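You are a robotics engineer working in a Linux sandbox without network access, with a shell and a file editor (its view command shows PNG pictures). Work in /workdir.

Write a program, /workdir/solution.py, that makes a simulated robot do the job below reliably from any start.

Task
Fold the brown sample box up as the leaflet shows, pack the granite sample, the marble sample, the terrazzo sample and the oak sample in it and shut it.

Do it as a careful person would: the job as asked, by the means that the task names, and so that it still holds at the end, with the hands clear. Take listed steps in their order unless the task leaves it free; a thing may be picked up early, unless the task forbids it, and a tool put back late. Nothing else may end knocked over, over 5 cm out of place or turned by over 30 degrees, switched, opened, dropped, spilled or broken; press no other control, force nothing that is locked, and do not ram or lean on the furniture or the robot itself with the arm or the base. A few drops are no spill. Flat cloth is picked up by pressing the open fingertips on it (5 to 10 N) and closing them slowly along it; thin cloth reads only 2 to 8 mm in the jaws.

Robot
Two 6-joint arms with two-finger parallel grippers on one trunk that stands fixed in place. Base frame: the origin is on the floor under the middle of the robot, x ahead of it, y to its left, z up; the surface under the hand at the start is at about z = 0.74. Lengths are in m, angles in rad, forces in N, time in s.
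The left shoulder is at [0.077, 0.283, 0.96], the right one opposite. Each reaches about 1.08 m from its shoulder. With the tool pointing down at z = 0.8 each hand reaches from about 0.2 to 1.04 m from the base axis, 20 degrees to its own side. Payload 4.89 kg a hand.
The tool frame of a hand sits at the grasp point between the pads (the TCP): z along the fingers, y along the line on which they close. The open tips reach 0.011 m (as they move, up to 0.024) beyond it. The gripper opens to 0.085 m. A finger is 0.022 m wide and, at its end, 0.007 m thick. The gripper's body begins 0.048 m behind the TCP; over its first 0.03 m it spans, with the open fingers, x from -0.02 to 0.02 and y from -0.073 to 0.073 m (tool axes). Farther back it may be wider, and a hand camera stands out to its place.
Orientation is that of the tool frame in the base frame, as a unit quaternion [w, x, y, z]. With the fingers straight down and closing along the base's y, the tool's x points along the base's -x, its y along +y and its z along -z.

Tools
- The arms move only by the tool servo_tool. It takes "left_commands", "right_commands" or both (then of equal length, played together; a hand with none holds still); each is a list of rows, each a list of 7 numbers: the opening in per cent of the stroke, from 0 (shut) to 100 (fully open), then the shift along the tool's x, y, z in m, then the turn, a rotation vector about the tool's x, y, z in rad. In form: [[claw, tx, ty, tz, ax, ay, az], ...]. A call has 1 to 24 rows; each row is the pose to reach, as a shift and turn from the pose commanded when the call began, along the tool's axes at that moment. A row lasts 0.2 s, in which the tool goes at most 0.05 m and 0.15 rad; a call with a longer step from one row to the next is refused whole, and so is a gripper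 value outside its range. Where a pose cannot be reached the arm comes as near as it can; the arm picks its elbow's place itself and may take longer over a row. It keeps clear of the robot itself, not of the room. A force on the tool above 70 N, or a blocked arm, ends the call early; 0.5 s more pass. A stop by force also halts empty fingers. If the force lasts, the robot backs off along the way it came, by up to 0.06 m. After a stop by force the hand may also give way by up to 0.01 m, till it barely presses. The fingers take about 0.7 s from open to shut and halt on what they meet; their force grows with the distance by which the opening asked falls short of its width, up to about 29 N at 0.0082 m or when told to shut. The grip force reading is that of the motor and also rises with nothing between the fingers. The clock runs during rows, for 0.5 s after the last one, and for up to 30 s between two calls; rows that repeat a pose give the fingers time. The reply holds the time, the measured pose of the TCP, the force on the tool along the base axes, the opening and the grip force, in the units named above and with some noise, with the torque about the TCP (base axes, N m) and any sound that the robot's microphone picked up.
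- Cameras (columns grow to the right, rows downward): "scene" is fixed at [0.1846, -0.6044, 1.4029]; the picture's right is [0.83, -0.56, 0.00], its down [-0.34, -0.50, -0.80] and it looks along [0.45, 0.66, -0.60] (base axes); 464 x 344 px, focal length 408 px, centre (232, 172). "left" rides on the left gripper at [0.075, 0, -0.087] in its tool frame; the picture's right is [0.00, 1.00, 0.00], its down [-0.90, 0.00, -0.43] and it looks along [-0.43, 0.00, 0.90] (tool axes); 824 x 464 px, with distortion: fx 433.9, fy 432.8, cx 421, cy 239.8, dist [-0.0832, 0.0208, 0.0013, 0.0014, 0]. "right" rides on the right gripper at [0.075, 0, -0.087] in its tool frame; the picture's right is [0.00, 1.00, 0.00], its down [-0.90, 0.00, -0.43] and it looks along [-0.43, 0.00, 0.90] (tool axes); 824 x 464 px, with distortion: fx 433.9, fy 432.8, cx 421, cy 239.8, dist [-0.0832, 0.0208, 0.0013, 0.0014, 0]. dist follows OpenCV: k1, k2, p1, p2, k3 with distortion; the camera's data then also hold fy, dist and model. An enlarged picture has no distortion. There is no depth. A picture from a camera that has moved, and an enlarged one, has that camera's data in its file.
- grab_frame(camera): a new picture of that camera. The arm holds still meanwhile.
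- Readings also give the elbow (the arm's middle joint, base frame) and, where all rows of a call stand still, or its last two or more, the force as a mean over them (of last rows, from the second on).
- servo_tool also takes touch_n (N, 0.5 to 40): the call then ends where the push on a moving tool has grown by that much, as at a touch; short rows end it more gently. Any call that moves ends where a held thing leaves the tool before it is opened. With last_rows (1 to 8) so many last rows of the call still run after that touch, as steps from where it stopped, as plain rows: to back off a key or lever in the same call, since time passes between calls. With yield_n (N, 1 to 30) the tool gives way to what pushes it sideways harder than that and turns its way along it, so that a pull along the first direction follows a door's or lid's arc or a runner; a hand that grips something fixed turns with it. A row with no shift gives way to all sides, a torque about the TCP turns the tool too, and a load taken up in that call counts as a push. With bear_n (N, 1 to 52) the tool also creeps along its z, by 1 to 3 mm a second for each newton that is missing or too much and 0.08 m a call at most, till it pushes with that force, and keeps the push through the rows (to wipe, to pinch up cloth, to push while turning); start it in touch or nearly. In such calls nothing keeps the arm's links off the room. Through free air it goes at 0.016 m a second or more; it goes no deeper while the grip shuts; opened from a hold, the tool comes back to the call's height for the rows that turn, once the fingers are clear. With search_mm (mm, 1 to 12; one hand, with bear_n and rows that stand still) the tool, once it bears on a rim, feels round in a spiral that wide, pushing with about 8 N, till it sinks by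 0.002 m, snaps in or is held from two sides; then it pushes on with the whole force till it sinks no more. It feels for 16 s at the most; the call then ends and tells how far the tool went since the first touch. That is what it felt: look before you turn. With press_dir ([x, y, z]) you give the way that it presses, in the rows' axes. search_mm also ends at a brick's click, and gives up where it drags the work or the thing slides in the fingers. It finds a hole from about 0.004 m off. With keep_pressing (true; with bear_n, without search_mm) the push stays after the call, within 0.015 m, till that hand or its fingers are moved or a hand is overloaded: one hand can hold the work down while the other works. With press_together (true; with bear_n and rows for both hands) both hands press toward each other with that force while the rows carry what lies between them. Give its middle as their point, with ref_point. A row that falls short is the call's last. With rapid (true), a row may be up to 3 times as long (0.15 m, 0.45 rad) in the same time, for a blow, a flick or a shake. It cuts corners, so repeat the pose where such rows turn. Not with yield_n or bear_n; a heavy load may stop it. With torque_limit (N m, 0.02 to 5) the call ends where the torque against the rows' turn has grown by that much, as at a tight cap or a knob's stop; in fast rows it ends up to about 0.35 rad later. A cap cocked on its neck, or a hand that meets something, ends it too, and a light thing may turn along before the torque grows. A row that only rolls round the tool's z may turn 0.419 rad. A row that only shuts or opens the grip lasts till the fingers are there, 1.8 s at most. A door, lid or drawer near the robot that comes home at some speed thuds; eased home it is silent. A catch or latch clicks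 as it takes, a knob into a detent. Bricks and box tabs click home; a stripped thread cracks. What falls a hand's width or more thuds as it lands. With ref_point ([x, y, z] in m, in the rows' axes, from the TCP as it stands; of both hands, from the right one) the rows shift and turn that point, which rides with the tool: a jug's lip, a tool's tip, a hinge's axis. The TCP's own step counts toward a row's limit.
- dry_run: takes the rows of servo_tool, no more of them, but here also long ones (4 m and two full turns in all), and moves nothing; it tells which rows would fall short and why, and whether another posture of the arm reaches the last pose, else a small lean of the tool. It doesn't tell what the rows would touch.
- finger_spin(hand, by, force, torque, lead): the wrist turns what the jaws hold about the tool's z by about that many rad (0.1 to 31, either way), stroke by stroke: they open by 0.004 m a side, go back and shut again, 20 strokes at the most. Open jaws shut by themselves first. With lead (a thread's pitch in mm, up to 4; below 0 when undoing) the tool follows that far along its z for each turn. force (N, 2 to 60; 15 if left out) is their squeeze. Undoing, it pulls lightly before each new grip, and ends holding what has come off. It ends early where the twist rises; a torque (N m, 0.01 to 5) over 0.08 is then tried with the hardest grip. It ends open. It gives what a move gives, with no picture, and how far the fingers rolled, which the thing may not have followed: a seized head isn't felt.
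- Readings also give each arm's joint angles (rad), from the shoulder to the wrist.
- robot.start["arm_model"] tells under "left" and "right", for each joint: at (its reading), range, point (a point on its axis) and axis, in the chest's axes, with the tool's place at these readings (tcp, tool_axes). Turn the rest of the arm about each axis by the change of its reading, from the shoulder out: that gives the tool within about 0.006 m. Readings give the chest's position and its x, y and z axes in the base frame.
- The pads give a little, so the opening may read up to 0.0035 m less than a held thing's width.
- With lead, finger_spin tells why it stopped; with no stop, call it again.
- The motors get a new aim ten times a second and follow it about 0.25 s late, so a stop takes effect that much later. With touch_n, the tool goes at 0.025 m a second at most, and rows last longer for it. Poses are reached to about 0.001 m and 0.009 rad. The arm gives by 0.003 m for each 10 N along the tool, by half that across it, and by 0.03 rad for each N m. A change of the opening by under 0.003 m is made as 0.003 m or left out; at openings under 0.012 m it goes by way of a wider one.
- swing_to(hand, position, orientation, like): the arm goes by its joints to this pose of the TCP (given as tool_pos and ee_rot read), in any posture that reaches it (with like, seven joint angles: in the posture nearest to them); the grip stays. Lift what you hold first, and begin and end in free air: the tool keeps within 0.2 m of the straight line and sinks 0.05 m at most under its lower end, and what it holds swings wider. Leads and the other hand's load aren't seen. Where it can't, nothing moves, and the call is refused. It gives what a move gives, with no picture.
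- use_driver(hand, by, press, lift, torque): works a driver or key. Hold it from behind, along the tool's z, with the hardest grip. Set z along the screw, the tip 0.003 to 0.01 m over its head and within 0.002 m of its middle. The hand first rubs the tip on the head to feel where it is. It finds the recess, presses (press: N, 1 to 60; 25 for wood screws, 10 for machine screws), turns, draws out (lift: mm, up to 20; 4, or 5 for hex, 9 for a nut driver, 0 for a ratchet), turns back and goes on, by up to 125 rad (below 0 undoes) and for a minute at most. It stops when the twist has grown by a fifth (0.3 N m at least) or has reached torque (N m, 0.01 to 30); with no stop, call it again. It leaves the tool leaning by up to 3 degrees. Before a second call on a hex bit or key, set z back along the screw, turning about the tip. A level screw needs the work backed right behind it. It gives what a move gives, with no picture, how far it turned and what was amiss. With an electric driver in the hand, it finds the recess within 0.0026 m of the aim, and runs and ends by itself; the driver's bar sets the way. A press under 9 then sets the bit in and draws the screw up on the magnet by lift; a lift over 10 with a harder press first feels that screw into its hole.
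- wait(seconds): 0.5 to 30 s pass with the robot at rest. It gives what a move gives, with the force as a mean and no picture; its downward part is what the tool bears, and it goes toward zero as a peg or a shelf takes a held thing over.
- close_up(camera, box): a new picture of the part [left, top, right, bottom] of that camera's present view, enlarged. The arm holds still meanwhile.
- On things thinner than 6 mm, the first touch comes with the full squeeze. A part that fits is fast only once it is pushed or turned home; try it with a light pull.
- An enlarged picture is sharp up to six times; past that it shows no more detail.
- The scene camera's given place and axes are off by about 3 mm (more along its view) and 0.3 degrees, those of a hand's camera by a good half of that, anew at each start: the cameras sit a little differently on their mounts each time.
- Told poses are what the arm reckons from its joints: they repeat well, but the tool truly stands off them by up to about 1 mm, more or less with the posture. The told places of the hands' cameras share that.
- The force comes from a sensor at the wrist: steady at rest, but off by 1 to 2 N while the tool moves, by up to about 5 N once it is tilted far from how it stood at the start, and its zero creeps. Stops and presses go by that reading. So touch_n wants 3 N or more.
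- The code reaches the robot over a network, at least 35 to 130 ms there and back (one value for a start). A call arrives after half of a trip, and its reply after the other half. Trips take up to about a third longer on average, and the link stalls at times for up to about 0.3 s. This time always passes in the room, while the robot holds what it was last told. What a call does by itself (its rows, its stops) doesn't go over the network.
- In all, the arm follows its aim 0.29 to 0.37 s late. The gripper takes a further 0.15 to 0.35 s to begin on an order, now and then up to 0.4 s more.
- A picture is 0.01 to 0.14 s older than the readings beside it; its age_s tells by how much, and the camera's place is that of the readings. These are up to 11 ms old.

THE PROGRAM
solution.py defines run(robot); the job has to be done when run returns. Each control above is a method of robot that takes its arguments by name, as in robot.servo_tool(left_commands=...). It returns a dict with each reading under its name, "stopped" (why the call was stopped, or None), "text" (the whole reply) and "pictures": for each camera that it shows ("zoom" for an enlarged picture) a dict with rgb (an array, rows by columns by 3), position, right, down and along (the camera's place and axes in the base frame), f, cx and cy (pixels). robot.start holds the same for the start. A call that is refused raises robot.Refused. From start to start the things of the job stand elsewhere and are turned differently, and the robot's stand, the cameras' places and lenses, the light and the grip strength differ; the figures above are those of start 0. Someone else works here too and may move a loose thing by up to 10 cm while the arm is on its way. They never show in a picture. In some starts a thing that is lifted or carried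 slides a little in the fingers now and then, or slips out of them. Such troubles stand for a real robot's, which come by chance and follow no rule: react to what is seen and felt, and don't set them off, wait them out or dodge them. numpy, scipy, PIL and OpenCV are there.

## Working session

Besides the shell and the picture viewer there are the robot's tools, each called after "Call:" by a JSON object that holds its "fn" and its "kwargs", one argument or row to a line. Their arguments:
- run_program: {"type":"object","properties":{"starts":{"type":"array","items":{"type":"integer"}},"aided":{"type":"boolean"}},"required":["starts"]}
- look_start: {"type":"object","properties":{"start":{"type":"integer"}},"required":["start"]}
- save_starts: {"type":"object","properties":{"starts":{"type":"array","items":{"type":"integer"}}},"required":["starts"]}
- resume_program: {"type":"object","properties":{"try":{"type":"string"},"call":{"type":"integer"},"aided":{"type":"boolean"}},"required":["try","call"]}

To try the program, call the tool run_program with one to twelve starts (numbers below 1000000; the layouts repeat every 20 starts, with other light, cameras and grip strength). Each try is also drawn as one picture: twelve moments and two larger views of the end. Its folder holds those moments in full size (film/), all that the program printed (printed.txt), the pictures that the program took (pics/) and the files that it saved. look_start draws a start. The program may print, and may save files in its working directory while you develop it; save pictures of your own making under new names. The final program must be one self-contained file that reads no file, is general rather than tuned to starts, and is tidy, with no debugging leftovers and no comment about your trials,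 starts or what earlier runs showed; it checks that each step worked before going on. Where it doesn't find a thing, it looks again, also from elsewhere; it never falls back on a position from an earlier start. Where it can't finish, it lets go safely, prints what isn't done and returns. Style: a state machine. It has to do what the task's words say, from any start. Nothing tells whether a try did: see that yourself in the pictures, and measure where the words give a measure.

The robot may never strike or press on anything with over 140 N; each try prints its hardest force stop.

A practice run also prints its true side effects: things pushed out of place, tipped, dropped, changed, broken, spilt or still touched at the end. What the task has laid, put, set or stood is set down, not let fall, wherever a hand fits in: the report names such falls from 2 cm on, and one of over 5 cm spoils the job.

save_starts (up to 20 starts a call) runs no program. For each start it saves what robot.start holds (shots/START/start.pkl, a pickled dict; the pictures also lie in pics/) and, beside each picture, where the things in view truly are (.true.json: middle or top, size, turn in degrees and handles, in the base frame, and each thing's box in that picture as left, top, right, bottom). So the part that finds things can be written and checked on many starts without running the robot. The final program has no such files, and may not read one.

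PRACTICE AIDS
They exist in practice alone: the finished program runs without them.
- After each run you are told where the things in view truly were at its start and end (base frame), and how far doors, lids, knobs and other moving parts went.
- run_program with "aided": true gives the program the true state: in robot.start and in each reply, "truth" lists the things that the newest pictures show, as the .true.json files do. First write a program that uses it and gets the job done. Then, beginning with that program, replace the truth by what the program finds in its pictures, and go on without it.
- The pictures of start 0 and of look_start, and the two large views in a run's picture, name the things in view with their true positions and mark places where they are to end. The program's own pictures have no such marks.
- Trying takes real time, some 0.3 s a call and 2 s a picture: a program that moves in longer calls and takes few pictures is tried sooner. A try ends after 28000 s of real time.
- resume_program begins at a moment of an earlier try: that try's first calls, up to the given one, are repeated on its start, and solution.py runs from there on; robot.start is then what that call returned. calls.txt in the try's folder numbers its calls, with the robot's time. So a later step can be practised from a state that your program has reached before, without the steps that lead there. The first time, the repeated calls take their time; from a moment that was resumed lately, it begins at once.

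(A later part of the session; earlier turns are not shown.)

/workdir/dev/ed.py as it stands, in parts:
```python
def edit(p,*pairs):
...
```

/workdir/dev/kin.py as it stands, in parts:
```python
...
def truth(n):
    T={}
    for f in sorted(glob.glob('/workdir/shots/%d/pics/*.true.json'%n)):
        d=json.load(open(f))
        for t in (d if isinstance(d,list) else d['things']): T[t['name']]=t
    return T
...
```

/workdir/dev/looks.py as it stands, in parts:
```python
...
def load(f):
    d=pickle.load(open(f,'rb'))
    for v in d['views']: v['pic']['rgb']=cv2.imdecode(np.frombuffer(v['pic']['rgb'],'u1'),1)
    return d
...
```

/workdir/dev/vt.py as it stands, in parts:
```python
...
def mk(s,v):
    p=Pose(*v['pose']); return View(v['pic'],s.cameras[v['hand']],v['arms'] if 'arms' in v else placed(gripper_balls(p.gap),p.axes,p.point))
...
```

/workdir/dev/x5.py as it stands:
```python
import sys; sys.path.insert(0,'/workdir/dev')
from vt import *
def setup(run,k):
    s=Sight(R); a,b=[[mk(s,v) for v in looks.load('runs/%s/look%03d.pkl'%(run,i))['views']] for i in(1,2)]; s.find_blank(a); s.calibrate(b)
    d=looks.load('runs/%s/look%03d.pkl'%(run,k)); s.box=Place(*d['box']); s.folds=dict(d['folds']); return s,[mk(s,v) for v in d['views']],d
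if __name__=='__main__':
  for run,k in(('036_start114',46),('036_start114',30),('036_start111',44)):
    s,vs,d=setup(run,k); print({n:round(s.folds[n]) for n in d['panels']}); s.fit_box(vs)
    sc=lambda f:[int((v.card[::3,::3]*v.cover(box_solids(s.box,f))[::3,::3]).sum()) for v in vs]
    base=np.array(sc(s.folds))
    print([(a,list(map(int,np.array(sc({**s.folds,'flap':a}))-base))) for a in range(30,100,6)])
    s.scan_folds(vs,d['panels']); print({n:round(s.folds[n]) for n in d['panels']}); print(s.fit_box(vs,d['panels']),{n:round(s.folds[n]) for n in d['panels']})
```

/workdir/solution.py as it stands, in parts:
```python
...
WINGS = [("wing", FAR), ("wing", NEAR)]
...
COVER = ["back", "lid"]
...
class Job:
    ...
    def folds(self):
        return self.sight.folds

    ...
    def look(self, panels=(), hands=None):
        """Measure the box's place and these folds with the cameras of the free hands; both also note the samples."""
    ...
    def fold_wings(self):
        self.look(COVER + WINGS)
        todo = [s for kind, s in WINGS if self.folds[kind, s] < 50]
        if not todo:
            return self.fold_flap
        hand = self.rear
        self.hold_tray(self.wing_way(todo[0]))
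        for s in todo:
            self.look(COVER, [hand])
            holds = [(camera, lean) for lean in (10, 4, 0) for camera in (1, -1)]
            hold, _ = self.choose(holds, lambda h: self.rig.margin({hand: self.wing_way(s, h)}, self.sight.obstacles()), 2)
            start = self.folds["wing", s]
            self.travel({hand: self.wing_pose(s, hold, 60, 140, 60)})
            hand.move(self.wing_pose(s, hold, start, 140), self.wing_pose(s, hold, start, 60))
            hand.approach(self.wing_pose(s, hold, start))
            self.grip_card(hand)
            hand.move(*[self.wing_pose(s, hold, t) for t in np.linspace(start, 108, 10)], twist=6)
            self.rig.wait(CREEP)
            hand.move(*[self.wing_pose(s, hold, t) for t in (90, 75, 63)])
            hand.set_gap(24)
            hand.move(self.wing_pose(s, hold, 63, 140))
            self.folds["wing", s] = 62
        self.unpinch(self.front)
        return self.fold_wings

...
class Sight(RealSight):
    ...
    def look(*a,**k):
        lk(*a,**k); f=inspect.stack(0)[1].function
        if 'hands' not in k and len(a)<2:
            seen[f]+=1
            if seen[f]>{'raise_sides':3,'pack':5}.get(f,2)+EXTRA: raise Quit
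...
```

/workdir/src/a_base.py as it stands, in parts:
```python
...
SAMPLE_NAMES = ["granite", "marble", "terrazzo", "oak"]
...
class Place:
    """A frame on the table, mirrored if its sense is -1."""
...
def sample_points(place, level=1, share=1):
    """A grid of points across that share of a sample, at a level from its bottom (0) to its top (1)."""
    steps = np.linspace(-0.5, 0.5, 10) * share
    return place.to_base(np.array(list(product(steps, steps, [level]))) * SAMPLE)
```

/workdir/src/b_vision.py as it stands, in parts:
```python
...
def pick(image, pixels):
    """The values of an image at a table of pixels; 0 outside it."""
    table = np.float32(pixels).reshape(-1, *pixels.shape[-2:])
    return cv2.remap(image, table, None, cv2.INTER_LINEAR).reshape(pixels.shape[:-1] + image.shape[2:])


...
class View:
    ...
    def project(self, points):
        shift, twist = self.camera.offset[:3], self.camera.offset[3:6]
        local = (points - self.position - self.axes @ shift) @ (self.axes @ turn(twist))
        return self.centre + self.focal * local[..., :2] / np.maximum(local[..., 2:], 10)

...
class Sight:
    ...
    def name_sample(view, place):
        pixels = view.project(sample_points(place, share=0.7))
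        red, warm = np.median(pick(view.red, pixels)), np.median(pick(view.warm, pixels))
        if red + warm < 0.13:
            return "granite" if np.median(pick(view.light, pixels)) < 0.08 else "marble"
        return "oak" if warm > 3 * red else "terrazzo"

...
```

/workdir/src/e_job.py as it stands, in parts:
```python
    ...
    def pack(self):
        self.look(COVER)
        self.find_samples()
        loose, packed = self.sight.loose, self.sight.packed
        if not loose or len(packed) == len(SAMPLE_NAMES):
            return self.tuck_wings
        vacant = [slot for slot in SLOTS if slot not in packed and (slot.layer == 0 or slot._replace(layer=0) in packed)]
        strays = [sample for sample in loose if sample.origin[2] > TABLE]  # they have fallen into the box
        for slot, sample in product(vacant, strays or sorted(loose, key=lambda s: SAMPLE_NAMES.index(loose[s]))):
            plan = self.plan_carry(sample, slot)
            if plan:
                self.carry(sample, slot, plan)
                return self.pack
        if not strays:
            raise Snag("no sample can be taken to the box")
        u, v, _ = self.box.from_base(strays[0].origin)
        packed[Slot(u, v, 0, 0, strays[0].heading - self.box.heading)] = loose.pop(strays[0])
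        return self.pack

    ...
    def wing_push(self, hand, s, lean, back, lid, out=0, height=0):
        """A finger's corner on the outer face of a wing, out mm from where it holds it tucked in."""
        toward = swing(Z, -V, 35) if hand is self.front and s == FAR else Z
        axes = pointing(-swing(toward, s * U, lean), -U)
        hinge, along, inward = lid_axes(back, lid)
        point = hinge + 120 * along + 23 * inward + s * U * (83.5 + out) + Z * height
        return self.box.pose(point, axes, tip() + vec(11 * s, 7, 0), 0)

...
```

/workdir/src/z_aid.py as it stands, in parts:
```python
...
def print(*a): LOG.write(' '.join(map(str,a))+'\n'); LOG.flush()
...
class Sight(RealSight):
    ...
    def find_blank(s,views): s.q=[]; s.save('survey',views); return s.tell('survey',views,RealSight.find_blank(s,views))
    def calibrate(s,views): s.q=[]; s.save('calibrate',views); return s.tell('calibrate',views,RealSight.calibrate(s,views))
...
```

```bash
cd /workdir && for s in 122 120 124 125 126 128 129 130 131 132 134 136; do echo "== $s"; grep  "^[0-9]* t[0-9]* tuck_wings" runs/038_start$s/log.txt | sed -n '2,5p' | sed 's/R[sfb]e\?=[0-9]* //g; s/L[sfb]e\?=[0-9]* //g; s/F=89 //; s/T=9. //; s/I=8. //' | cut -c1-200; done; ls runs/038_start122/film
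```

```text
== 122
417 t800 tuck_wings A(95 153 144)F(3 0 -1) B(-94 152 145)F(-4 -0 1) B=38 Lid=23 Fl=62 Rw=99 Lw=98 |0 -1
418 t805 tuck_wings A(95 -13 121)F(2 1 -1) B(-94 -16 121)F(-2 1 -0) Lid=36 Fl=62 Rw=96 Lw=98 |0 -1
419 t808 tuck_wings A(95 -41 72)F(3 -2 2) B(-93 -42 72)F(-2 0 -1) Lid=66 Fl=62 Rw=94 Lw=96 |0 -1
420 t810 tuck_wings A(120 -39 131)F(-0 0 -1) B(-118 -42 132)F(-0 -0 -0) Lw=62 |0 -1
== 120
407 t828 tuck_wings A(95 154 144)F(4 1 -0) B(-95 152 146)F(-3 -1 -0) B=38 Lid=23 Fl=62 Rw=99 Lw=96 |0 -1
408 t834 tuck_wings A(95 -14 121)F(3 1 -0) B(-94 -15 121)F(-2 1 -0) Lid=36 Fl=62 Rw=98 Lw=97 |0 -1
409 t836 tuck_wings A(94 -39 72)F(2 1 0) B(-94 -42 72)F(-2 1 0) Lid=60 Fl=62 Rw=98 Lw=97 |0 -1
410 t839 tuck_wings A(119 -39 132)F(0 0 -1) B(-118 -42 132)F(0 -0 -1) Lid=59 Fl=62 Rw=87 Lw=87 |0 -1
== 124
419 t829 tuck_wings A(-95 152 147)F(-3 -0 -0) B(95 151 148)F(3 -1 -1) B=39 Lid=22 Fl=62 Rw=97 Lw=97 |-1 2
420 t834 tuck_wings A(-94 -15 122)F(-2 1 -1) B(95 -15 123)F(1 1 0) Lid=36 Fl=62 Rw=96 Lw=97 |-0 1
421 t837 tuck_wings A(-94 -41 72)F(-2 1 0) B(95 -41 73)F(2 1 0) Lid=59 Fl=62 Rw=95 Lw=96 |-0 1
422 t839 tuck_wings A(-119 -42 132)F(-0 0 -1) B(120 -42 133)F(-1 -1 -1) Lid=59 Fl=62 Rw=87 Lw=88 |-0 1
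== 125
415 t802 tuck_wings A(-95 153 145)F(-3 -1 1) B(95 153 146)F(3 -0 -1) B=39 Lid=22 Fl=62 Rw=97 Lw=99 |-1 0
416 t807 tuck_wings A(-94 -16 122)F(-2 0 -1) B(95 -16 123)F(2 1 -0) Lid=36 Fl=62 Rw=96 Lw=98 |-1 0
417 t810 tuck_wings A(-95 -41 73)F(-2 1 -1) B(94 -42 73)F(2 0 0) Lid=60 Fl=62 Rw=96 Lw=97 |-1 0
418 t812 tuck_wings A(-120 -42 133)F(1 -0 -1) B(119 -41 133)F(-0 0 -1) Lid=59 Fl=62 Rw=87 Lw=88 |-1 0
== 126
413 t834 tuck_wings A(-95 151 145)F(-4 0 1) B(95 151 145)F(4 -2 -1) B=39 Lid=23 Fl=61 Rw=100 Lw=96 |-1 1
414 t839 tuck_wings A(-94 -16 122)F(-2 0 -1) B(94 -16 123)F(3 1 0) Lid=36 Fl=61 Rw=99 Lw=96 |-1 -0
415 t842 tuck_wings A(-94 -41 72)F(-1 -0 1) B(95 -42 73)F(2 -0 0) Lid=59 Fl=61 Rw=98 Lw=94 |-1 -0
416 t844 tuck_wings A(-118 -41 132)F(0 -1 0) B(119 -42 133)F(-0 0 -0) Lid=59 Fl=61 Rw=88 Lw=87 |-1 -0
== 128
420 t775 tuck_wings A(95 159 141)F(4 -2 -0) B(-94 158 142)F(-4 1 -0) B=37 Lid=22 Fl=62 Rw=100 Lw=96 |-1 -0
421 t780 tuck_wings A(95 -7 125)F(2 -0 -0) B(-95 -9 127)F(-3 1 0) Lid=35 Fl=62 Rw=98 Lw=96 |-1 -0
422 t783 tuck_wings A(95 -39 70)F(2 1 1) B(-94 -42 73)F(-3 -2 1) Lid=60 Fl=62 Rw=98 Lw=95 |-1 -1
423 t785 tuck_wings A(119 -40 131)F(0 -0 -0) B(-119 -41 132)F(-0 -1 -1) Lid=60 Fl=62 Rw=88 Lw=87 |-1 -1
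== 129
414 t810 tuck_wings A(95 151 145)F(3 0 -0) B(-94 149 146)F(-4 -0 0) B=39 Lid=23 Fl=61 Rw=96 Lw=98 |-0 -0
415 t816 tuck_wings A(95 -13 120)F(1 2 -0) B(-95 -15 123)F(-2 1 -1) Lid=36 Fl=61 Rw=96 Lw=97 |-0 -0
416 t818 tuck_wings A(95 -39 70)F(1 1 0) B(-95 -42 73)F(-2 0 0) Lid=59 Fl=61 Rw=95 Lw=96 |-0 -0
417 t821 tuck_wings A(119 -39 130)F(-1 1 0) B(-119 -42 133)F(-0 -0 -0) Lid=59 Fl=61 Rw=87 Lw=88 |-0 -0
== 130
413 t821 tuck_wings A(95 158 142)F(4 1 -0) B(-94 156 143)F(-4 -1 -0) B=37 Lid=22 Fl=62 Rw=96 Lw=98 |-0 0
414 t826 tuck_wings A(94 -7 125)F(3 1 1) B(-95 -10 127)F(-3 -0 -1) Lid=34 Fl=62 Rw=97 Lw=97 |-0 0
415 t829 tuck_wings A(94 -39 71)F(2 0 1) B(-94 -42 73)F(-2 1 1) Lid=60 Fl=62 Rw=96 Lw=97 |-0 -1
416 t833 tuck_wings A(119 -40 130)F(0 -0 -0) B(-119 -43 133)F(-0 0 0) Lid=59 Fl=62 Rw=87 Lw=88 |-0 -1
== 131
407 t842 tuck_wings A(-94 154 145)F(-4 -1 0) B(94 154 146)F(4 1 -0) B=38 Lid=22 Fl=62 Rw=99 Lw=98 |0 1
408 t848 tuck_wings A(-94 -15 122)F(-3 1 -1) B(95 -15 123)F(3 1 0) Lid=36 Fl=62 Rw=97 Lw=98 |-0 0
409 t850 tuck_wings A(-93 -41 73)F(-2 1 0) B(95 -41 73)F(2 1 1) Lid=60 Fl=62 Rw=96 Lw=97 |-1 -1
410 t853 tuck_wings A(-118 -41 132)F(-1 0 -0) B(119 -41 133)F(1 0 -0) Lid=60 Fl=62 Rw=87 Lw=88 |-1 -1
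== 132
402 t772 tuck_wings A(-94 147 147)F(-4 -0 -0) B(95 147 149)F(4 0 -1) B=40 Lid=22 Fl=62 Rw=95 Lw=101 |-1 0
403 t778 tuck_wings A(-94 -20 117)F(-2 1 -1) B(94 -20 118)F(2 0 -0) Lid=38 Fl=62 Rw=95 Lw=99 |-1 0
404 t780 tuck_wings A(-94 -41 72)F(-2 0 0) B(94 -41 74)F(2 1 -1) Lid=59 Fl=62 Rw=95 Lw=98 |-1 0
405 t782 tuck_wings A(-119 -42 133)F(0 -0 -1) B(119 -41 133)F(0 0 -1) Lid=58 Fl=62 Rw=87 Lw=88 |-1 0
== 134
415 t814 tuck_wings A(96 159 141)F(3 -1 0) B(-94 157 142)F(-4 2 -1) B=36 Lid=23 Fl=62 Rw=99 Lw=96 |-0 -1
416 t820 tuck_wings A(95 -7 125)F(2 1 0) B(-94 -9 126)F(-4 2 -1) Lid=36 Fl=62 Rw=98 Lw=96 |-0 -1
417 t823 tuck_wings A(95 -39 71)F(1 1 0) B(-94 -42 72)F(-3 1 -0) Lid=60 Fl=62 Rw=97 Lw=95 |-0 -1
418 t825 tuck_wings A(120 -39 131)F(-0 0 -1) B(-119 -42 132)F(-1 0 -2) Lid=60 Fl=62 Rw=88 Lw=87 |-0 -1
== 136
408 t792 tuck_wings A(95 154 146)F(4 1 -0) B(-95 151 146)F(-3 0 0) B=40 Lid=21 Fl=62 Rw=99 Lw=95 |1 -0
409 t798 tuck_wings A(95 -13 120)F(3 1 -0) B(-94 -15 121)F(-2 2 -1) Lid=36 Fl=62 Rw=98 Lw=96 |1 -0
410 t800 tuck_wings A(95 -39 71)F(2 1 0) B(-94 -42 72)F(-2 1 0) Lid=60 Fl=62 Rw=97 Lw=96 |1 -0
411 t803 tuck_wings A(119 -39 130)F(0 0 -1) B(-119 -42 132)F(0 0 -1) Lid=60 Fl=62 Rw=87 Lw=88 |1 -0
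00_0s.png
01_39s.png
02_65s.png
03_100s.png
04_151s.png
05_222s.png
06_282s.png
07_392s.png
08_548s.png
09_722s.png
10_805s.png
11_905s.png
```

```bash
cd /workdir && export OMP_NUM_THREADS=1 OPENBLAS_NUM_THREADS=1 && cat > dev/x8.py <<'E'
from x5 import *
def job(run):
    s=Sight(R); a,b=[[mk(s,v) for v in looks.load('runs/%s/look%03d.pkl'%(run,i))['views']] for i in(1,2)]; s.find_blank(a); s.calibrate(b)
    out=[]; T={}
    D=[looks.load('runs/%s/look%03d.pkl'%(run,i)) for i in (1,2)]
    for d in D: T.update(truth(d))
    for v in a+b:
        for n in SAMPLE_NAMES:
            t=T.get(n+' sample')
            if not t: continue
            p=Place(t['centre'][0]*1000,t['centre'][1]*1000,t['yaw']); px=v.project(sample_points(p,share=.7))
            if pick(v.clear,px).min()==0 or pick(v.thing,px).mean()<.5: continue
            L=pick(v.light,px); out.append((SAMPLE_NAMES.index(n),np.median(L),np.percentile(L,15),L.std(),np.median(pick(v.red,px)),np.median(pick(v.warm,px))))
    return out
if __name__=='__main__':
    with Pool(2) as p: O=np.array(sum(p.map(job,[r[5:] for r in sorted(glob.glob('runs/03[68]_start*'))]),[]))
    np.set_printoptions(precision=2)
    for i,n in enumerate(SAMPLE_NAMES):
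        o=O[O[:,0]==i][:,1:]; print(n,len(o)); print(np.percentile(o,[0,3,50,97,100],axis=0).T)
E
cd dev && python3 x8.py
```

```text
granite 62
[[-0.61 -0.57 -0.23 -0.06  0.03]
 [-0.99 -0.86 -0.5  -0.27 -0.11]
 [ 0.12  0.14  0.22  0.3   0.34]
 [-0.02 -0.02  0.01  0.02  0.03]
 [-0.07 -0.05 -0.    0.03  0.04]]
marble 71
[[ 0.05  0.13  0.43  0.72  0.75]
 [-0.05  0.07  0.35  0.66  0.73]
 [ 0.    0.05  0.06  0.08  0.11]
 [-0.06 -0.03 -0.01  0.    0.  ]
 [-0.09 -0.08 -0.    0.01  0.02]]
terrazzo 70
[[-0.26 -0.09  0.13  0.35  0.41]
 [-0.28 -0.11  0.12  0.34  0.41]
 [ 0.    0.03  0.04  0.07  0.08]
 [-0.03  0.13  0.2   0.23  0.23]
 [-0.1   0.18  0.24  0.27  0.27]]
oak 86
[[-0.58 -0.39 -0.08  0.1   0.12]
 [-0.73 -0.52 -0.21 -0.03 -0.01]
 [ 0.07  0.08  0.1   0.11  0.12]
 [ 0.04  0.05  0.07  0.09  0.09]
 [ 0.37  0.38  0.46  0.52  0.54]]
```

```bash
cd /workdir && cat dev/mock3.py
```

```text
"""run the whole Job against an ideal robot for many layouts; report clearances by state"""
import sys,os,builtins,inspect,time; sys.path.insert(0,'/workdir/dev'); os.chdir('/tmp')
import kin,pickle
from multiprocessing import Pool
exec(''.join(open('/workdir/src/'+f).read()+'\n' for f in('a_base.py','b_vision.py','c_robot.py','d_job.py','e_job.py')))
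src=open('/workdir/src/z_aid.py').read(); exec(src[src.index("SHORT="):src.index("class Spy")]); exec(src[src.index("def true_place"):src.index("RealSight=")])
OUT=[]
def print(*a): OUT.append(' '.join(map(str,a)))
STATES=[n for n in dir(Job) if n.startswith(('survey','raise_','make_','fold_ears','fold_wings','fold_flap','roll_front','pack','tuck_','press_','reopen'))]
class M(kin.Mock):
    def __init__(s,n):
        s.job=None; super().__init__(n); st=pickle.load(open('/workdir/shots/%d/start.pkl'%n,'rb')); s.start.update({k:st[k] for k in('arm_model','chest position')})
    def reply(s):
        r=super().reply(); r['text']='click'
        for h,a in s.arm.items(): r[h+'_joint angles']=np.insert(a.q,2,0)
        return r
    def servo_tool(s,**kw):
        fs=[x.function for x in inspect.stack(0)]; s.tag=([f for f in fs if f in STATES]+['back_off'])[0]; s.free='travel' in fs
        for h in s.arm:
            r=np.array(kw.get(h+'_commands',[[0]*7]))
            assert len(r)<=24
            q=Rotation.from_rotvec(np.vstack([[0,0,0],r[:,4:]])); assert (q[:-1].inv()*q[1:]).magnitude().max()<=.15 and np.linalg.norm(np.diff(np.vstack([[0,0,0],r[:,1:4]]),axis=0),axis=1).max()<=.05
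        if s.free: s.tree=cKDTree(box_points(s.job.box,s.job.folds)/1000); s.moving=[h for h in s.arm if h+'_commands' in kw]
        return super().servo_tool(**kw)
    def check(s):
        super().check()
        if s.free:
            for h in s.moving:
                S,n=s.arm[h].spheres(s.gap[h]); d=s.tree.query(S[:,:3])[0]-S[:,3]
                if s.arm[h].last[0][2]>.74+.12: s.rec('box',d.min()*1000,h[0]+n[d.argmin()])
kin.LIM.update(box=8,samp=3,leaf=5,arms=17,lim=4,sv=25,table=10)
Hand.bear=lambda s,*a,**k: True
Hand.force=property(lambda s: (s.rig.job.box.axes@vec(20*np.sign(s.rig.job.box.where(s.aim)[0]),-20,20)))
def _gap(s):
    f=sys._getframe(1); n=f.f_code.co_name
    return s.rig.robot.gap[s.name] or (3 if n in('pinch','grip_card') else 9 if n=='roll_front' else f.f_locals['width'] if n=='take_sample' else f.f_locals['slot'].width if n=='carry' else 0)
Hand.gap=property(lambda s: (lambda f: s.rig.robot.gap[s.name] if s.rig.robot.gap[s.name]>7.5 else (3 if f.f_code.co_name in('pinch','grip_card') else 9 if f.f_code.co_name=='roll_front' else f.f_locals['width'] if f.f_code.co_name=='take_sample' else f.f_locals['slot'].width if f.f_code.co_name=='carry' else s.rig.robot.gap[s.name]))(sys._getframe(1)))
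RS=Sight
class Sight(RS):
    def take(s,hand): return None
    def find_blank(s,v):
        b=true_place(s.rig.robot.T); s.box=b; return True
    def calibrate(s,v): return True
    def follow(s,v,p):
        if s.folds['front']>30 and not hasattr(s,'crept'): s.crept=1; s.box=Place(s.box.x+CREPT,s.box.y,s.box.heading,s.box.sense)
        return True
    def find_leaflet(s,v):
        y0,x0,y1,x1=np.array(LEAF[s.rig.robot.n])*1000; line=np.linspace((x0,y0,TABLE),(x1,y1,TABLE),75); f=unit(np.cross(Z,line[-1]-line[0])); f*=np.sign(f[0])
        s.leaflet=np.vstack([line+r*swing(Z,f,LEAFLET_LEAN) for r in range(0,320,8)])
    def spot_samples(s,v):
        if not s.loose and not s.packed:
            for n in SAMPLE_NAMES:
                t=s.rig.robot.T[n+' sample']; s.loose[Place(t['centre'][0]*1000,t['centre'][1]*1000,t['yaw'])]=n
    def inspect(s,v,p): del s.rig.robot.T[s.loose[p]+' sample']; return p
CREPT=10
_best=best
def best(options,f,enough=6):
    options=list(options); o=_best(options,f,enough); fn=inspect.stack(0)[1].function; fn=inspect.stack(0)[2].function if fn=='choose' else fn
    sh=lambda x: [sh(y) for y in x] if isinstance(x,tuple) else getattr(x,'name',x)
    if fn=='travel':
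        if o[0] is not options[0] or o[1]<enough: print('travel<'+[x.function for x in inspect.stack(0) if x.function in STATES][0],[x is o[0] for x in options].index(True),'%.0f'%o[1],'(%.0f)'%f(options[0]))
    elif VERB or o[1]<enough: print(fn,sh(o[0]),'%.0f'%o[1])
    return o
_pc=Job.plan_carry
def pc(s,sample,slot):
    t=time.time(); o=_pc(s,sample,slot)
    if VERB or o is None: print('carry',s.sight.loose[sample],slot[:2],o and (o.hand.name,o.take,o.put,o.height,[d[0] for d in o.detour[:1]]),'%.1fs'%(time.time()-t))
    return o
Job.plan_carry=pc
VERB='-v' in sys.argv
def one(n):
    OUT.clear(); m=M(n); job=Job(m); m.job=job; job.rig.job=job
    try: job.run()
    except Exception as e:
        import traceback; print(traceback.format_exc()[-400:])
    m.arm=m.job=m.tree=m.start=None; m.out=list(OUT); return m
if __name__=='__main__':
    ns=[int(a) for a in sys.argv[1:] if a.isdigit()] or range(20)
    with Pool(2) as p: ms=p.map(one,ns,1)
    kin.report(ms); builtins.print('t',ms[0].t)
    for m in ms:
        if m.out: builtins.print(m.n,'; '.join(dict.fromkeys(m.out))[:1500])
```

```bash
cd /workdir && python3 - <<'E'
import sys; sys.path.insert(0,'dev'); from ed import edit
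edit('b_vision.py',('''        red, warm = np.median(pick(view.red, pixels)), np.median(pick(view.warm, pixels))
        if red + warm < 0.13:
            return "granite" if np.median(pick(view.light, pixels)) < 0.08 else "marble"
''','''        red, warm, light = np.median(pick(view.red, pixels)), np.median(pick(view.warm, pixels)), pick(view.light, pixels)
        if red + warm < 0.13:  # of the grey ones, granite is the dark and speckled one
            return "granite" if light.mean() < light.std() else "marble"
'''))
edit('e_job.py',('(83.5 + out)','(81.8 + out)'),('''        self.look(COVER)
        back, lid = self.folds["back"], self.folds["lid"]
        if back + lid > 130:''','''        self.look(COVER + WINGS)
        back, lid = self.folds["back"], self.folds["lid"]
        if back + lid > 130:'''))
E
python3 dev/build.py final && wc solution.py && awk 'length>125' solution.py | wc -l; awk 'length>120' solution.py | wc -l
```

```text
 1604  9220 77526 solution.py
5
17
```

Call:
{"fn": "run_program", "kwargs": {
  "starts": [141,143,147,153,155,157,158,159,162,164,166,170]
}}

```text
start 141: the program ran to its end; ended at 854 s after 464 calls; force stops 0; side effects: none; picture: runs/039_start141/film.png
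truly, at the start (base frame, m): brown sample box middle [0.496, 0.032, 0.741], turned -19.0 degrees; granite sample middle [0.506, 0.425, 0.75], turned 98.0 degrees; brown sample box inside top [0.496, 0.034, 0.743], turned -19.0 degrees; marble sample middle [0.755, 0.33, 0.75], turned 178.0 degrees; terrazzo sample middle [0.578, -0.289, 0.75], turned -79.0 degrees; oak sample middle [0.593, -0.39, 0.75], turned -126.0 degrees; brown sample box lid middle [0.565, 0.238, 0.741], turned to 0.0 degrees (shut 90.0, open 0.0); brown sample box left lid wing middle [0.466, 0.275, 0.741], turned to 0.0 degrees (shut 90.0, open 0.0); brown sample box back wall middle [0.531, 0.137, 0.741], turned to -0.0 degrees (shut 90.0, open 0.0); brown sample box left back ear middle [0.421, 0.174, 0.741], turned to 0.0 degrees (shut 90.0, open 0.0); brown sample box lid flap middle [0.598, 0.334, 0.741], turned to 0.0 degrees (shut 90.0, open 0.0); brown sample box right lid wing middle [0.667, 0.207, 0.741], turned to 0.0 degrees (shut 90.0, open 0.0); brown sample box right back ear middle [0.641, 0.1, 0.741], turned to 0.0 degrees (shut 90.0, open 0.0); brown sample box right front ear middle [0.569, -0.112, 0.741], turned to -0.0 degrees (shut 90.0, open 0.0); brown sample box left side middle [0.386, 0.069, 0.741], turned to 0.0 degrees (shut 90.0, open 0.0); brown sample box inner wall middle [0.442, -0.126, 0.741], turned to 0.0 degrees (shut 90.0, open 0.0)
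truly, at the end (base frame, m): brown sample box middle [0.501, 0.027, 0.741], turned -18.0 degrees; brown sample box wall top middle [0.475, -0.053, 0.79], turned to 91.5 degrees (shut 90.0, open 0.0); brown sample box left back ear middle [0.465, 0.126, 0.766], turned to 89.4 degrees (shut 90.0, open 0.0); brown sample box left front ear middle [0.416, -0.034, 0.766], turned to 89.6 degrees (shut 90.0, open 0.0); brown sample box lid flap middle [0.478, -0.045, 0.77], turned to 86.9 degrees (shut 90.0, open 0.0); brown sample box back wall middle [0.528, 0.11, 0.766], turned to 87.4 degrees (shut 90.0, open 0.0); brown sample box lid middle [0.503, 0.033, 0.79], turned to 92.7 degrees (shut 90.0, open 0.0); brown sample box front wall middle [0.474, -0.056, 0.766], turned to 89.4 degrees (shut 90.0, open 0.0); brown sample box inner wall middle [0.476, -0.049, 0.766], turned to 87.6 degrees (shut 90.0, open 0.0); brown sample box left lid wing middle [0.419, 0.057, 0.771], turned to 87.7 degrees (shut 90.0, open 0.0); brown sample box left side middle [0.414, 0.055, 0.766], turned to 89.3 degrees (shut 90.0, open 0.0); brown sample box right lid wing middle [0.586, 0.003, 0.771], turned to 87.7 degrees (shut 90.0, open 0.0); brown sample box right side middle [0.588, -0.002, 0.766], turned to 89.3 degrees (shut 90.0, open 0.0)
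truly, parts that move: brown sample box lid turns from 90 (shut) to 0 (open) degrees: 0 at the start, -1 to 92.7 on the way, 92.7 at the end; brown sample box left lid wing turns from 90 (shut) to 0 (open) degrees: 0 at the start, -0.8 to 107.5 on the way, 87.7 at the end; brown sample box back wall turns from 90 (shut) to 0 (open) degrees: -0 at the start, -1.2 to 90.5 on the way, 87.4 at the end; brown sample box left back ear turns from 90 (shut) to 0 (open) degrees: 0 at the start, -0.3 to 150.2 on the way, 89.4 at the end; brown sample box lid flap turns from 90 (shut) to 0 (open) degrees: 0 at the start, 0 to 106.5 on the way, 86.9 at the end; brown sample box right lid wing turns from 90 (shut) to 0 (open) degrees: 0 at the start, 0 to 107.6 on the way, 87.7 at the end; brown sample box right back ear turns from 90 (shut) to 0 (open) degrees: 0 at the start, -0.6 to 152.1 on the way, 89.4 at the end; brown sample box right front ear turns from 90 (shut) to 0 (open) degrees: -0 at the start, -0.6 to 153 on the way, 89.6 at the end

start 143: the program ran to its end; ended at 853 s after 450 calls; force stops 0; side effects: none; picture: runs/039_start143/film.png
truly, at the start (base frame, m): brown sample box middle [0.555, 0.065, 0.741], turned -13.0 degrees; granite sample middle [0.776, 0.363, 0.75], turned -61.0 degrees; brown sample box inside top [0.556, 0.067, 0.743], turned -13.0 degrees; marble sample middle [0.596, 0.53, 0.75], turned -4.0 degrees; terrazzo sample middle [0.517, -0.255, 0.75], turned 79.0 degrees; oak sample middle [0.748, -0.045, 0.75], turned 151.0 degrees; brown sample box inner wall middle [0.519, -0.097, 0.741], turned to -0.0 degrees (shut 90.0, open 0.0); brown sample box wall top middle [0.525, -0.071, 0.741], turned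 to -0.0 degrees (shut 90.0, open 0.0); brown sample box front wall middle [0.531, -0.043, 0.741], turned to -0.0 degrees (shut 90.0, open 0.0); brown sample box left lid wing middle [0.5, 0.303, 0.741], turned to 0.0 degrees (shut 90.0, open 0.0); brown sample box right front ear middle [0.644, -0.07, 0.741], turned to -0.0 degrees (shut 90.0, open 0.0); brown sample box lid flap middle [0.625, 0.376, 0.741], turned to 0.0 degrees (shut 90.0, open 0.0); brown sample box lid middle [0.603, 0.277, 0.741], turned to 0.0 degrees (shut 90.0, open 0.0); brown sample box left front ear middle [0.417, -0.019, 0.741], turned to -0.0 degrees (shut 90.0, open 0.0); brown sample box left back ear middle [0.466, 0.199, 0.741], turned to 0.0 degrees (shut 90.0, open 0.0); brown sample box back wall middle [0.58, 0.174, 0.741], turned to -0.0 degrees (shut 90.0, open 0.0)
truly, at the end (base frame, m): brown sample box middle [0.563, 0.058, 0.741], turned -14.0 degrees; brown sample box wall top middle [0.542, -0.023, 0.79], turned to 92.7 degrees (shut 90.0, open 0.0); brown sample box left front ear middle [0.482, -0.007, 0.766], turned to 89.6 degrees (shut 90.0, open 0.0); brown sample box left back ear middle [0.521, 0.155, 0.766], turned to 89.4 degrees (shut 90.0, open 0.0); brown sample box lid flap middle [0.544, -0.015, 0.771], turned to 87.2 degrees (shut 90.0, open 0.0); brown sample box lid middle [0.565, 0.065, 0.791], turned to 92.4 degrees (shut 90.0, open 0.0); brown sample box back wall middle [0.585, 0.143, 0.766], turned to 87.5 degrees (shut 90.0, open 0.0); brown sample box front wall middle [0.541, -0.026, 0.766], turned to 89.4 degrees (shut 90.0, open 0.0); brown sample box inner wall middle [0.543, -0.019, 0.766], turned to 86.5 degrees (shut 90.0, open 0.0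); brown sample box left lid wing middle [0.479, 0.084, 0.772], turned to 87.8 degrees (shut 90.0, open 0.0); brown sample box left side middle [0.474, 0.081, 0.766], turned to 89.7 degrees (shut 90.0, open 0.0); brown sample box right lid wing middle [0.649, 0.04, 0.772], turned to 87.8 degrees (shut 90.0, open 0.0); brown sample box right side middle [0.652, 0.036, 0.766], turned to 89.5 degrees (shut 90.0, open 0.0)
truly, parts that move: brown sample box inner wall turns from 90 (shut) to 0 (open) degrees: -0 at the start, -0 to 121.3 on the way, 86.5 at the end; brown sample box wall top turns from 90 (shut) to 0 (open) degrees: -0 at the start, -0 to 94.5 on the way, 92.7 at the end; brown sample box front wall turns from 90 (shut) to 0 (open) degrees: -0 at the start, -0.2 to 90.9 on the way, 89.4 at the end; brown sample box left lid wing turns from 90 (shut) to 0 (open) degrees: 0 at the start, -0.3 to 107.9 on the way, 87.8 at the end; brown sample box right front ear turns from 90 (shut) to 0 (open) degrees: -0 at the start, -0 to 154.3 on the way, 89.6 at the end; brown sample box lid flap turns from 90 (shut) to 0 (open) degrees: 0 at the start, 0 to 107 on the way, 87.2 at the end; brown sample box lid turns from 90 (shut) to 0 (open) degrees: 0 at the start, -0.9 to 92.4 on the way, 92.4 at the end; brown sample box left front ear turns from 90 (shut) to 0 (open) degrees: -0 at the start, -0.1 to 151.9 on the way, 89.6 at the end

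start 147: the program ran to its end; ended at 964 s after 521 calls; force stops 0; side effects: none; picture: runs/039_start147/film.png
truly, at the start (base frame, m): brown sample box middle [0.631, -0.108, 0.741], turned 27.0 degrees; granite sample middle [0.787, 0.292, 0.75], turned 24.0 degrees; brown sample box inside top [0.63, -0.107, 0.743], turned 27.0 degrees; marble sample middle [0.829, -0.052, 0.75], turned 49.0 degrees; terrazzo sample middle [0.832, -0.278, 0.75], turned -136.0 degrees; oak sample middle [0.699, -0.516, 0.75], turned 137.0 degrees; brown sample box right lid wing middle [0.625, 0.136, 0.741], turned to 0.0 degrees (shut 90.0, open 0.0); brown sample box right back ear middle [0.684, 0.043, 0.741], turned to 0.0 degrees (shut 90.0, open 0.0); brown sample box lid middle [0.532, 0.085, 0.741], turned to -0.0 degrees (shut 90.0, open 0.0); brown sample box lid flap middle [0.486, 0.176, 0.741], turned to 0.0 degrees (shut 90.0, open 0.0); brown sample box left front ear middle [0.578, -0.261, 0.741], turned to -0.0 degrees (shut 90.0, open 0.0); brown sample box inner wall middle [0.706, -0.257, 0.741], turned to -0.0 degrees (shut 90.0, open 0.0); brown sample box wall top middle [0.694, -0.232, 0.741], turned to -0.0 degrees (shut 90.0, open 0.0); brown sample box back wall middle [0.58, -0.009, 0.741], turned to -0.0 degrees (shut 90.0, open 0.0); brown sample box front wall middle [0.681, -0.208, 0.741], turned to -0.0 degrees (shut 90.0, open 0.0); brown sample box left lid wing middle [0.436, 0.04, 0.741], turned to 0.0 degrees (shut 90.0, open 0.0)
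truly, at the end (base frame, m): brown sample box middle [0.643, -0.114, 0.741], turned 28.0 degrees; brown sample box wall top middle [0.682, -0.188, 0.79], turned to 92.9 degrees (shut 90.0, open 0.0); brown sample box left back ear middle [0.547, -0.07, 0.766], turned to 89.4 degrees (shut 90.0, open 0.0); brown sample box left front ear middle [0.627, -0.217, 0.766], turned to 89.6 degrees (shut 90.0, open 0.0); brown sample box lid flap middle [0.678, -0.181, 0.77], turned to 87.0 degrees (shut 90.0, open 0.0); brown sample box front wall middle [0.683, -0.191, 0.766], turned to 89.4 degrees (shut 90.0, open 0.0); brown sample box lid middle [0.64, -0.108, 0.79], turned to 92.7 degrees (shut 90.0, open 0.0); brown sample box back wall middle [0.602, -0.037, 0.766], turned to 87.5 degrees (shut 90.0, open 0.0); brown sample box inner wall middle [0.68, -0.185, 0.766], turned to 86.2 degrees (shut 90.0, open 0.0); brown sample box left lid wing middle [0.563, -0.152, 0.771], turned to 87.8 degrees (shut 90.0, open 0.0); brown sample box left side middle [0.562, -0.157, 0.766], turned to 89.5 degrees (shut 90.0, open 0.0); brown sample box right side middle [0.724, -0.071, 0.766], turned to 89.5 degrees (shut 90.0, open 0.0); leaflet middle [0.995, -0.121, 0.873], turned -89.0 degrees
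truly, parts that move: brown sample box right lid wing turns from 90 (shut) to 0 (open) degrees: 0 at the start, -0.7 to 106.9 on the way, 87.8 at the end; brown sample box right back ear turns from 90 (shut) to 0 (open) degrees: 0 at the start, -0.1 to 153.2 on the way, 90 at the end; brown sample box lid turns from 90 (shut) to 0 (open) degrees: -0 at the start, -0.9 to 92.7 on the way, 92.7 at the end; brown sample box lid flap turns from 90 (shut) to 0 (open) degrees: 0 at the start, 0 to 106.1 on the way, 87 at the end; brown sample box left front ear turns from 90 (shut) to 0 (open) degrees: -0 at the start, -1.5 to 151.4 on the way, 89.6 at the end; brown sample box inner wall turns from 90 (shut) to 0 (open) degrees: -0 at the start, -0 to 122.4 on the way, 86.2 at the end; brown sample box wall top turns from 90 (shut) to 0 (open) degrees: -0 at the start, -0 to 95 on the way, 92.9 at the end; brown sample box back wall turns from 90 (shut) to 0 (open) degrees: -0 at the start, -1.6 to 90.5 on the way, 87.5 at the end

start 153: the program ran to its end; ended at 907 s after 493 calls; force stops 1, the hardest at 70 N; side effects: none; picture: runs/039_start153/film.png
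truly, at the start (base frame, m): brown sample box middle [0.445, -0.104, 0.741], turned -15.0 degrees; granite sample middle [0.381, 0.316, 0.75], turned -129.0 degrees; brown sample box inside top [0.446, -0.103, 0.743], turned -15.0 degrees; marble sample middle [0.67, 0.317, 0.75], turned 123.0 degrees; terrazzo sample middle [0.695, -0.446, 0.75], turned -169.0 degrees; oak sample middle [0.63, -0.218, 0.75], turned 149.0 degrees; leaflet middle [0.827, -0.121, 0.873], turned -87.0 degrees; brown sample box lid flap middle [0.529, 0.203, 0.741], turned to 0.0 degrees (shut 90.0, open 0.0); brown sample box right front ear middle [0.528, -0.243, 0.741], turned to -0.0 degrees (shut 90.0, open 0.0); brown sample box right lid wing middle [0.606, 0.08, 0.741], turned to 0.0 degrees (shut 90.0, open 0.0); brown sample box lid middle [0.502, 0.105, 0.741], turned to 0.0 degrees (shut 90.0, open 0.0); brown sample box right side middle [0.557, -0.135, 0.741], turned to 0.0 degrees (shut 90.0, open 0.0); brown sample box left lid wing middle [0.401, 0.136, 0.741], turned to 0.0 degrees (shut 90.0, open 0.0); brown sample box right back ear middle [0.586, -0.028, 0.741], turned to 0.0 degrees (shut 90.0, open 0.0); brown sample box back wall middle [0.475, 0.003, 0.741], turned to -0.0 degrees (shut 90.0, open 0.0); brown sample box wall top middle [0.409, -0.239, 0.741], turned to -0.0 degrees (shut 90.0, open 0.0)
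truly, at the end (base frame, m): brown sample box middle [0.449, -0.113, 0.741], turned -14.0 degrees; brown sample box wall top middle [0.429, -0.194, 0.79], turned to 92.3 degrees (shut 90.0, open 0.0); brown sample box left back ear middle [0.406, -0.016, 0.766], turned to 89.5 degrees (shut 90.0, open 0.0); brown sample box left front ear middle [0.368, -0.179, 0.766], turned to 89.6 degrees (shut 90.0, open 0.0); brown sample box lid flap middle [0.431, -0.186, 0.771], turned to 88.0 degrees (shut 90.0, open 0.0); brown sample box lid middle [0.45, -0.106, 0.791], turned to 91.8 degrees (shut 90.0, open 0.0); brown sample box back wall middle [0.469, -0.028, 0.766], turned to 88.1 degrees (shut 90.0, open 0.0); brown sample box front wall middle [0.428, -0.197, 0.766], turned to 89.4 degrees (shut 90.0, open 0.0); brown sample box inner wall middle [0.43, -0.19, 0.766], turned to 86.9 degrees (shut 90.0, open 0.0); brown sample box left lid wing middle [0.364, -0.089, 0.772], turned to 87.8 degrees (shut 90.0, open 0.0); brown sample box left side middle [0.359, -0.091, 0.766], turned to 89.4 degrees (shut 90.0, open 0.0); brown sample box right lid wing middle [0.535, -0.13, 0.772], turned to 87.8 degrees (shut 90.0, open 0.0); brown sample box right side middle [0.538, -0.134, 0.766], turned to 89.4 degrees (shut 90.0, open 0.0)
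truly, parts that move: brown sample box lid flap turns from 90 (shut) to 0 (open) degrees: 0 at the start, 0 to 106.8 on the way, 88 at the end; brown sample box right front ear turns from 90 (shut) to 0 (open) degrees: -0 at the start, -1.9 to 151 on the way, 89.6 at the end; brown sample box right lid wing turns from 90 (shut) to 0 (open) degrees: 0 at the start, -0.3 to 107 on the way, 87.8 at the end; brown sample box lid turns from 90 (shut) to 0 (open) degrees: 0 at the start, -0.8 to 91.8 on the way, 91.8 at the end; brown sample box right side turns from 90 (shut) to 0 (open) degrees: 0 at the start, 0 to 135.3 on the way, 89.4 at the end; brown sample box left lid wing turns from 90 (shut) to 0 (open) degrees: 0 at the start, 0 to 107.5 on the way, 87.8 at the end; brown sample box right back ear turns from 90 (shut) to 0 (open) degrees: 0 at the start, -1.8 to 151.4 on the way, 89.5 at the end; brown sample box back wall turns from 90 (shut) to 0 (open) degrees: -0 at the start, -1.5 to 90.5 on the way, 88.1 at the end
raise_front: stopped in row 4 (right hand): the force on the tool passed its limit at 70 N (the readings are from after the stop); the commanded pose is now the measured one

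start 155: the program ran to its end; ended at 1061 s after 559 calls; force stops 0; side effects: none; picture: runs/039_start155/film.png
truly, at the start (base frame, m): brown sample box middle [0.665, 0.019, 0.741], turned 5.0 degrees; granite sample middle [0.643, 0.416, 0.75], turned 177.0 degrees; brown sample box inside top [0.665, 0.021, 0.743], turned 5.0 degrees; marble sample middle [0.775, 0.371, 0.75], turned 29.0 degrees; terrazzo sample middle [0.836, -0.179, 0.75], turned -43.0 degrees; oak sample middle [0.754, -0.315, 0.75], turned -129.0 degrees; brown sample box lid middle [0.645, 0.235, 0.741], turned to 0.0 degrees (shut 90.0, open 0.0); brown sample box left lid wing middle [0.539, 0.229, 0.741], turned to 0.0 degrees (shut 90.0, open 0.0); brown sample box lid flap middle [0.636, 0.337, 0.741], turned to 0.0 degrees (shut 90.0, open 0.0); brown sample box back wall middle [0.655, 0.13, 0.741], turned to -0.0 degrees (shut 90.0, open 0.0); brown sample box right lid wing middle [0.75, 0.248, 0.741], turned to 0.0 degrees (shut 90.0, open 0.0); brown sample box left back ear middle [0.539, 0.119, 0.741], turned to 0.0 degrees (shut 90.0, open 0.0); brown sample box inner wall middle [0.68, -0.147, 0.741], turned to -0.0 degrees (shut 90.0, open 0.0); brown sample box right back ear middle [0.77, 0.14, 0.741], turned to 0.0 degrees (shut 90.0, open 0.0); brown sample box wall top middle [0.678, -0.119, 0.741], turned to -0.0 degrees (shut 90.0, open 0.0); brown sample box left front ear middle [0.56, -0.103, 0.741], turned to -0.0 degrees (shut 90.0, open 0.0)
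truly, at the end (base frame, m): brown sample box middle [0.671, 0.013, 0.741], turned 5.0 degrees; granite sample middle [0.669, 0.05, 0.753], turned -176.0 degrees; brown sample box inside top [0.671, 0.014, 0.743], turned 5.0 degrees; marble sample middle [0.675, -0.021, 0.753], turned 5.0 degrees; terrazzo sample middle [0.724, 0.016, 0.753], turned 5.0 degrees; oak sample middle [0.619, 0.009, 0.753], turned 5.0 degrees; brown sample box right front ear middle [0.74, -0.066, 0.766], turned to 89.6 degrees (shut 90.0, open 0.0); brown sample box wall top middle [0.677, -0.071, 0.79], turned to 92.7 degrees (shut 90.0, open 0.0); brown sample box right side middle [0.762, 0.02, 0.766], turned to 89.5 degrees (shut 90.0, open 0.0); brown sample box left side middle [0.579, 0.005, 0.766], turned to 89.5 degrees (shut 90.0, open 0.0); brown sample box left front ear middle [0.615, -0.076, 0.766], turned to 89.6 degrees (shut 90.0, open 0.0); brown sample box front wall middle [0.678, -0.074, 0.766], turned to 89.4 degrees (shut 90.0, open 0.0); brown sample box inner wall middle [0.677, -0.067, 0.766], turned to 86.5 degrees (shut 90.0, open 0.0); brown sample box left lid wing middle [0.564, 0.149, 0.857], turned to 62.3 degrees (shut 90.0, open 0.0); brown sample box left back ear middle [0.6, 0.091, 0.766], turned to 88.5 degrees (shut 90.0, open 0.0); brown sample box right lid wing middle [0.755, 0.164, 0.857], turned to 62.3 degrees (shut 90.0, open 0.0)
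truly, parts that move: brown sample box lid turns from 90 (shut) to 0 (open) degrees: 0 at the start, -0.8 to 59.8 on the way, 59.8 at the end; brown sample box left lid wing turns from 90 (shut) to 0 (open) degrees: 0 at the start, -0.7 to 107.7 on the way, 62.3 at the end; brown sample box lid flap turns from 90 (shut) to 0 (open) degrees: 0 at the start, 0 to 105.8 on the way, 60.9 at the end; brown sample box back wall turns from 90 (shut) to 0 (open) degrees: -0 at the start, -1.5 to 44.4 on the way, 40.4 at the end; brown sample box right lid wing turns from 90 (shut) to 0 (open) degrees: 0 at the start, 0 to 107.6 on the way, 62.3 at the end; brown sample box left back ear turns from 90 (shut) to 0 (open) degrees: 0 at the start, -0.3 to 150.3 on the way, 88.5 at the end; brown sample box inner wall turns from 90 (shut) to 0 (open) degrees: -0 at the start, -0 to 121.7 on the way, 86.5 at the end; brown sample box right back ear turns from 90 (shut) to 0 (open) degrees: 0 at the start, -0.2 to 151.6 on the way, 89.1 at the end
not done: tuck wings, and the steps after it

start 157: the program ran to its end; ended at 926 s after 478 calls; force stops 0; side effects: none; picture: runs/039_start157/film.png
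truly, at the start (base frame, m): brown sample box middle [0.63, 0.002, 0.741], turned -163.0 degrees; granite sample middle [0.765, 0.195, 0.75], turned 144.0 degrees; brown sample box inside top [0.631, 0.001, 0.743], turned -163.0 degrees; marble sample middle [0.612, 0.372, 0.75], turned -81.0 degrees; terrazzo sample middle [0.89, -0.47, 0.75], turned -19.0 degrees; oak sample middle [0.614, -0.459, 0.75], turned 104.0 degrees; brown sample box right lid wing middle [0.591, -0.239, 0.741], turned to 0.0 degrees (shut 90.0, open 0.0); brown sample box lid flap middle [0.721, -0.303, 0.741], turned to 0.0 degrees (shut 90.0, open 0.0); brown sample box lid middle [0.692, -0.206, 0.741], turned to 0.0 degrees (shut 90.0, open 0.0); brown sample box left front ear middle [0.71, 0.143, 0.741], turned to -0.0 degrees (shut 90.0, open 0.0); brown sample box inner wall middle [0.583, 0.162, 0.741], turned to 0.0 degrees (shut 90.0, open 0.0); brown sample box wall top middle [0.591, 0.136, 0.741], turned to -0.0 degrees (shut 90.0, open 0.0); brown sample box front wall middle [0.599, 0.109, 0.741], turned to -0.0 degrees (shut 90.0, open 0.0); brown sample box right back ear middle [0.551, -0.137, 0.741], turned to 0.0 degrees (shut 90.0, open 0.0); brown sample box back wall middle [0.662, -0.104, 0.741], turned to -0.0 degrees (shut 90.0, open 0.0); brown sample box left lid wing middle [0.795, -0.179, 0.741], turned to 0.0 degrees (shut 90.0, open 0.0)
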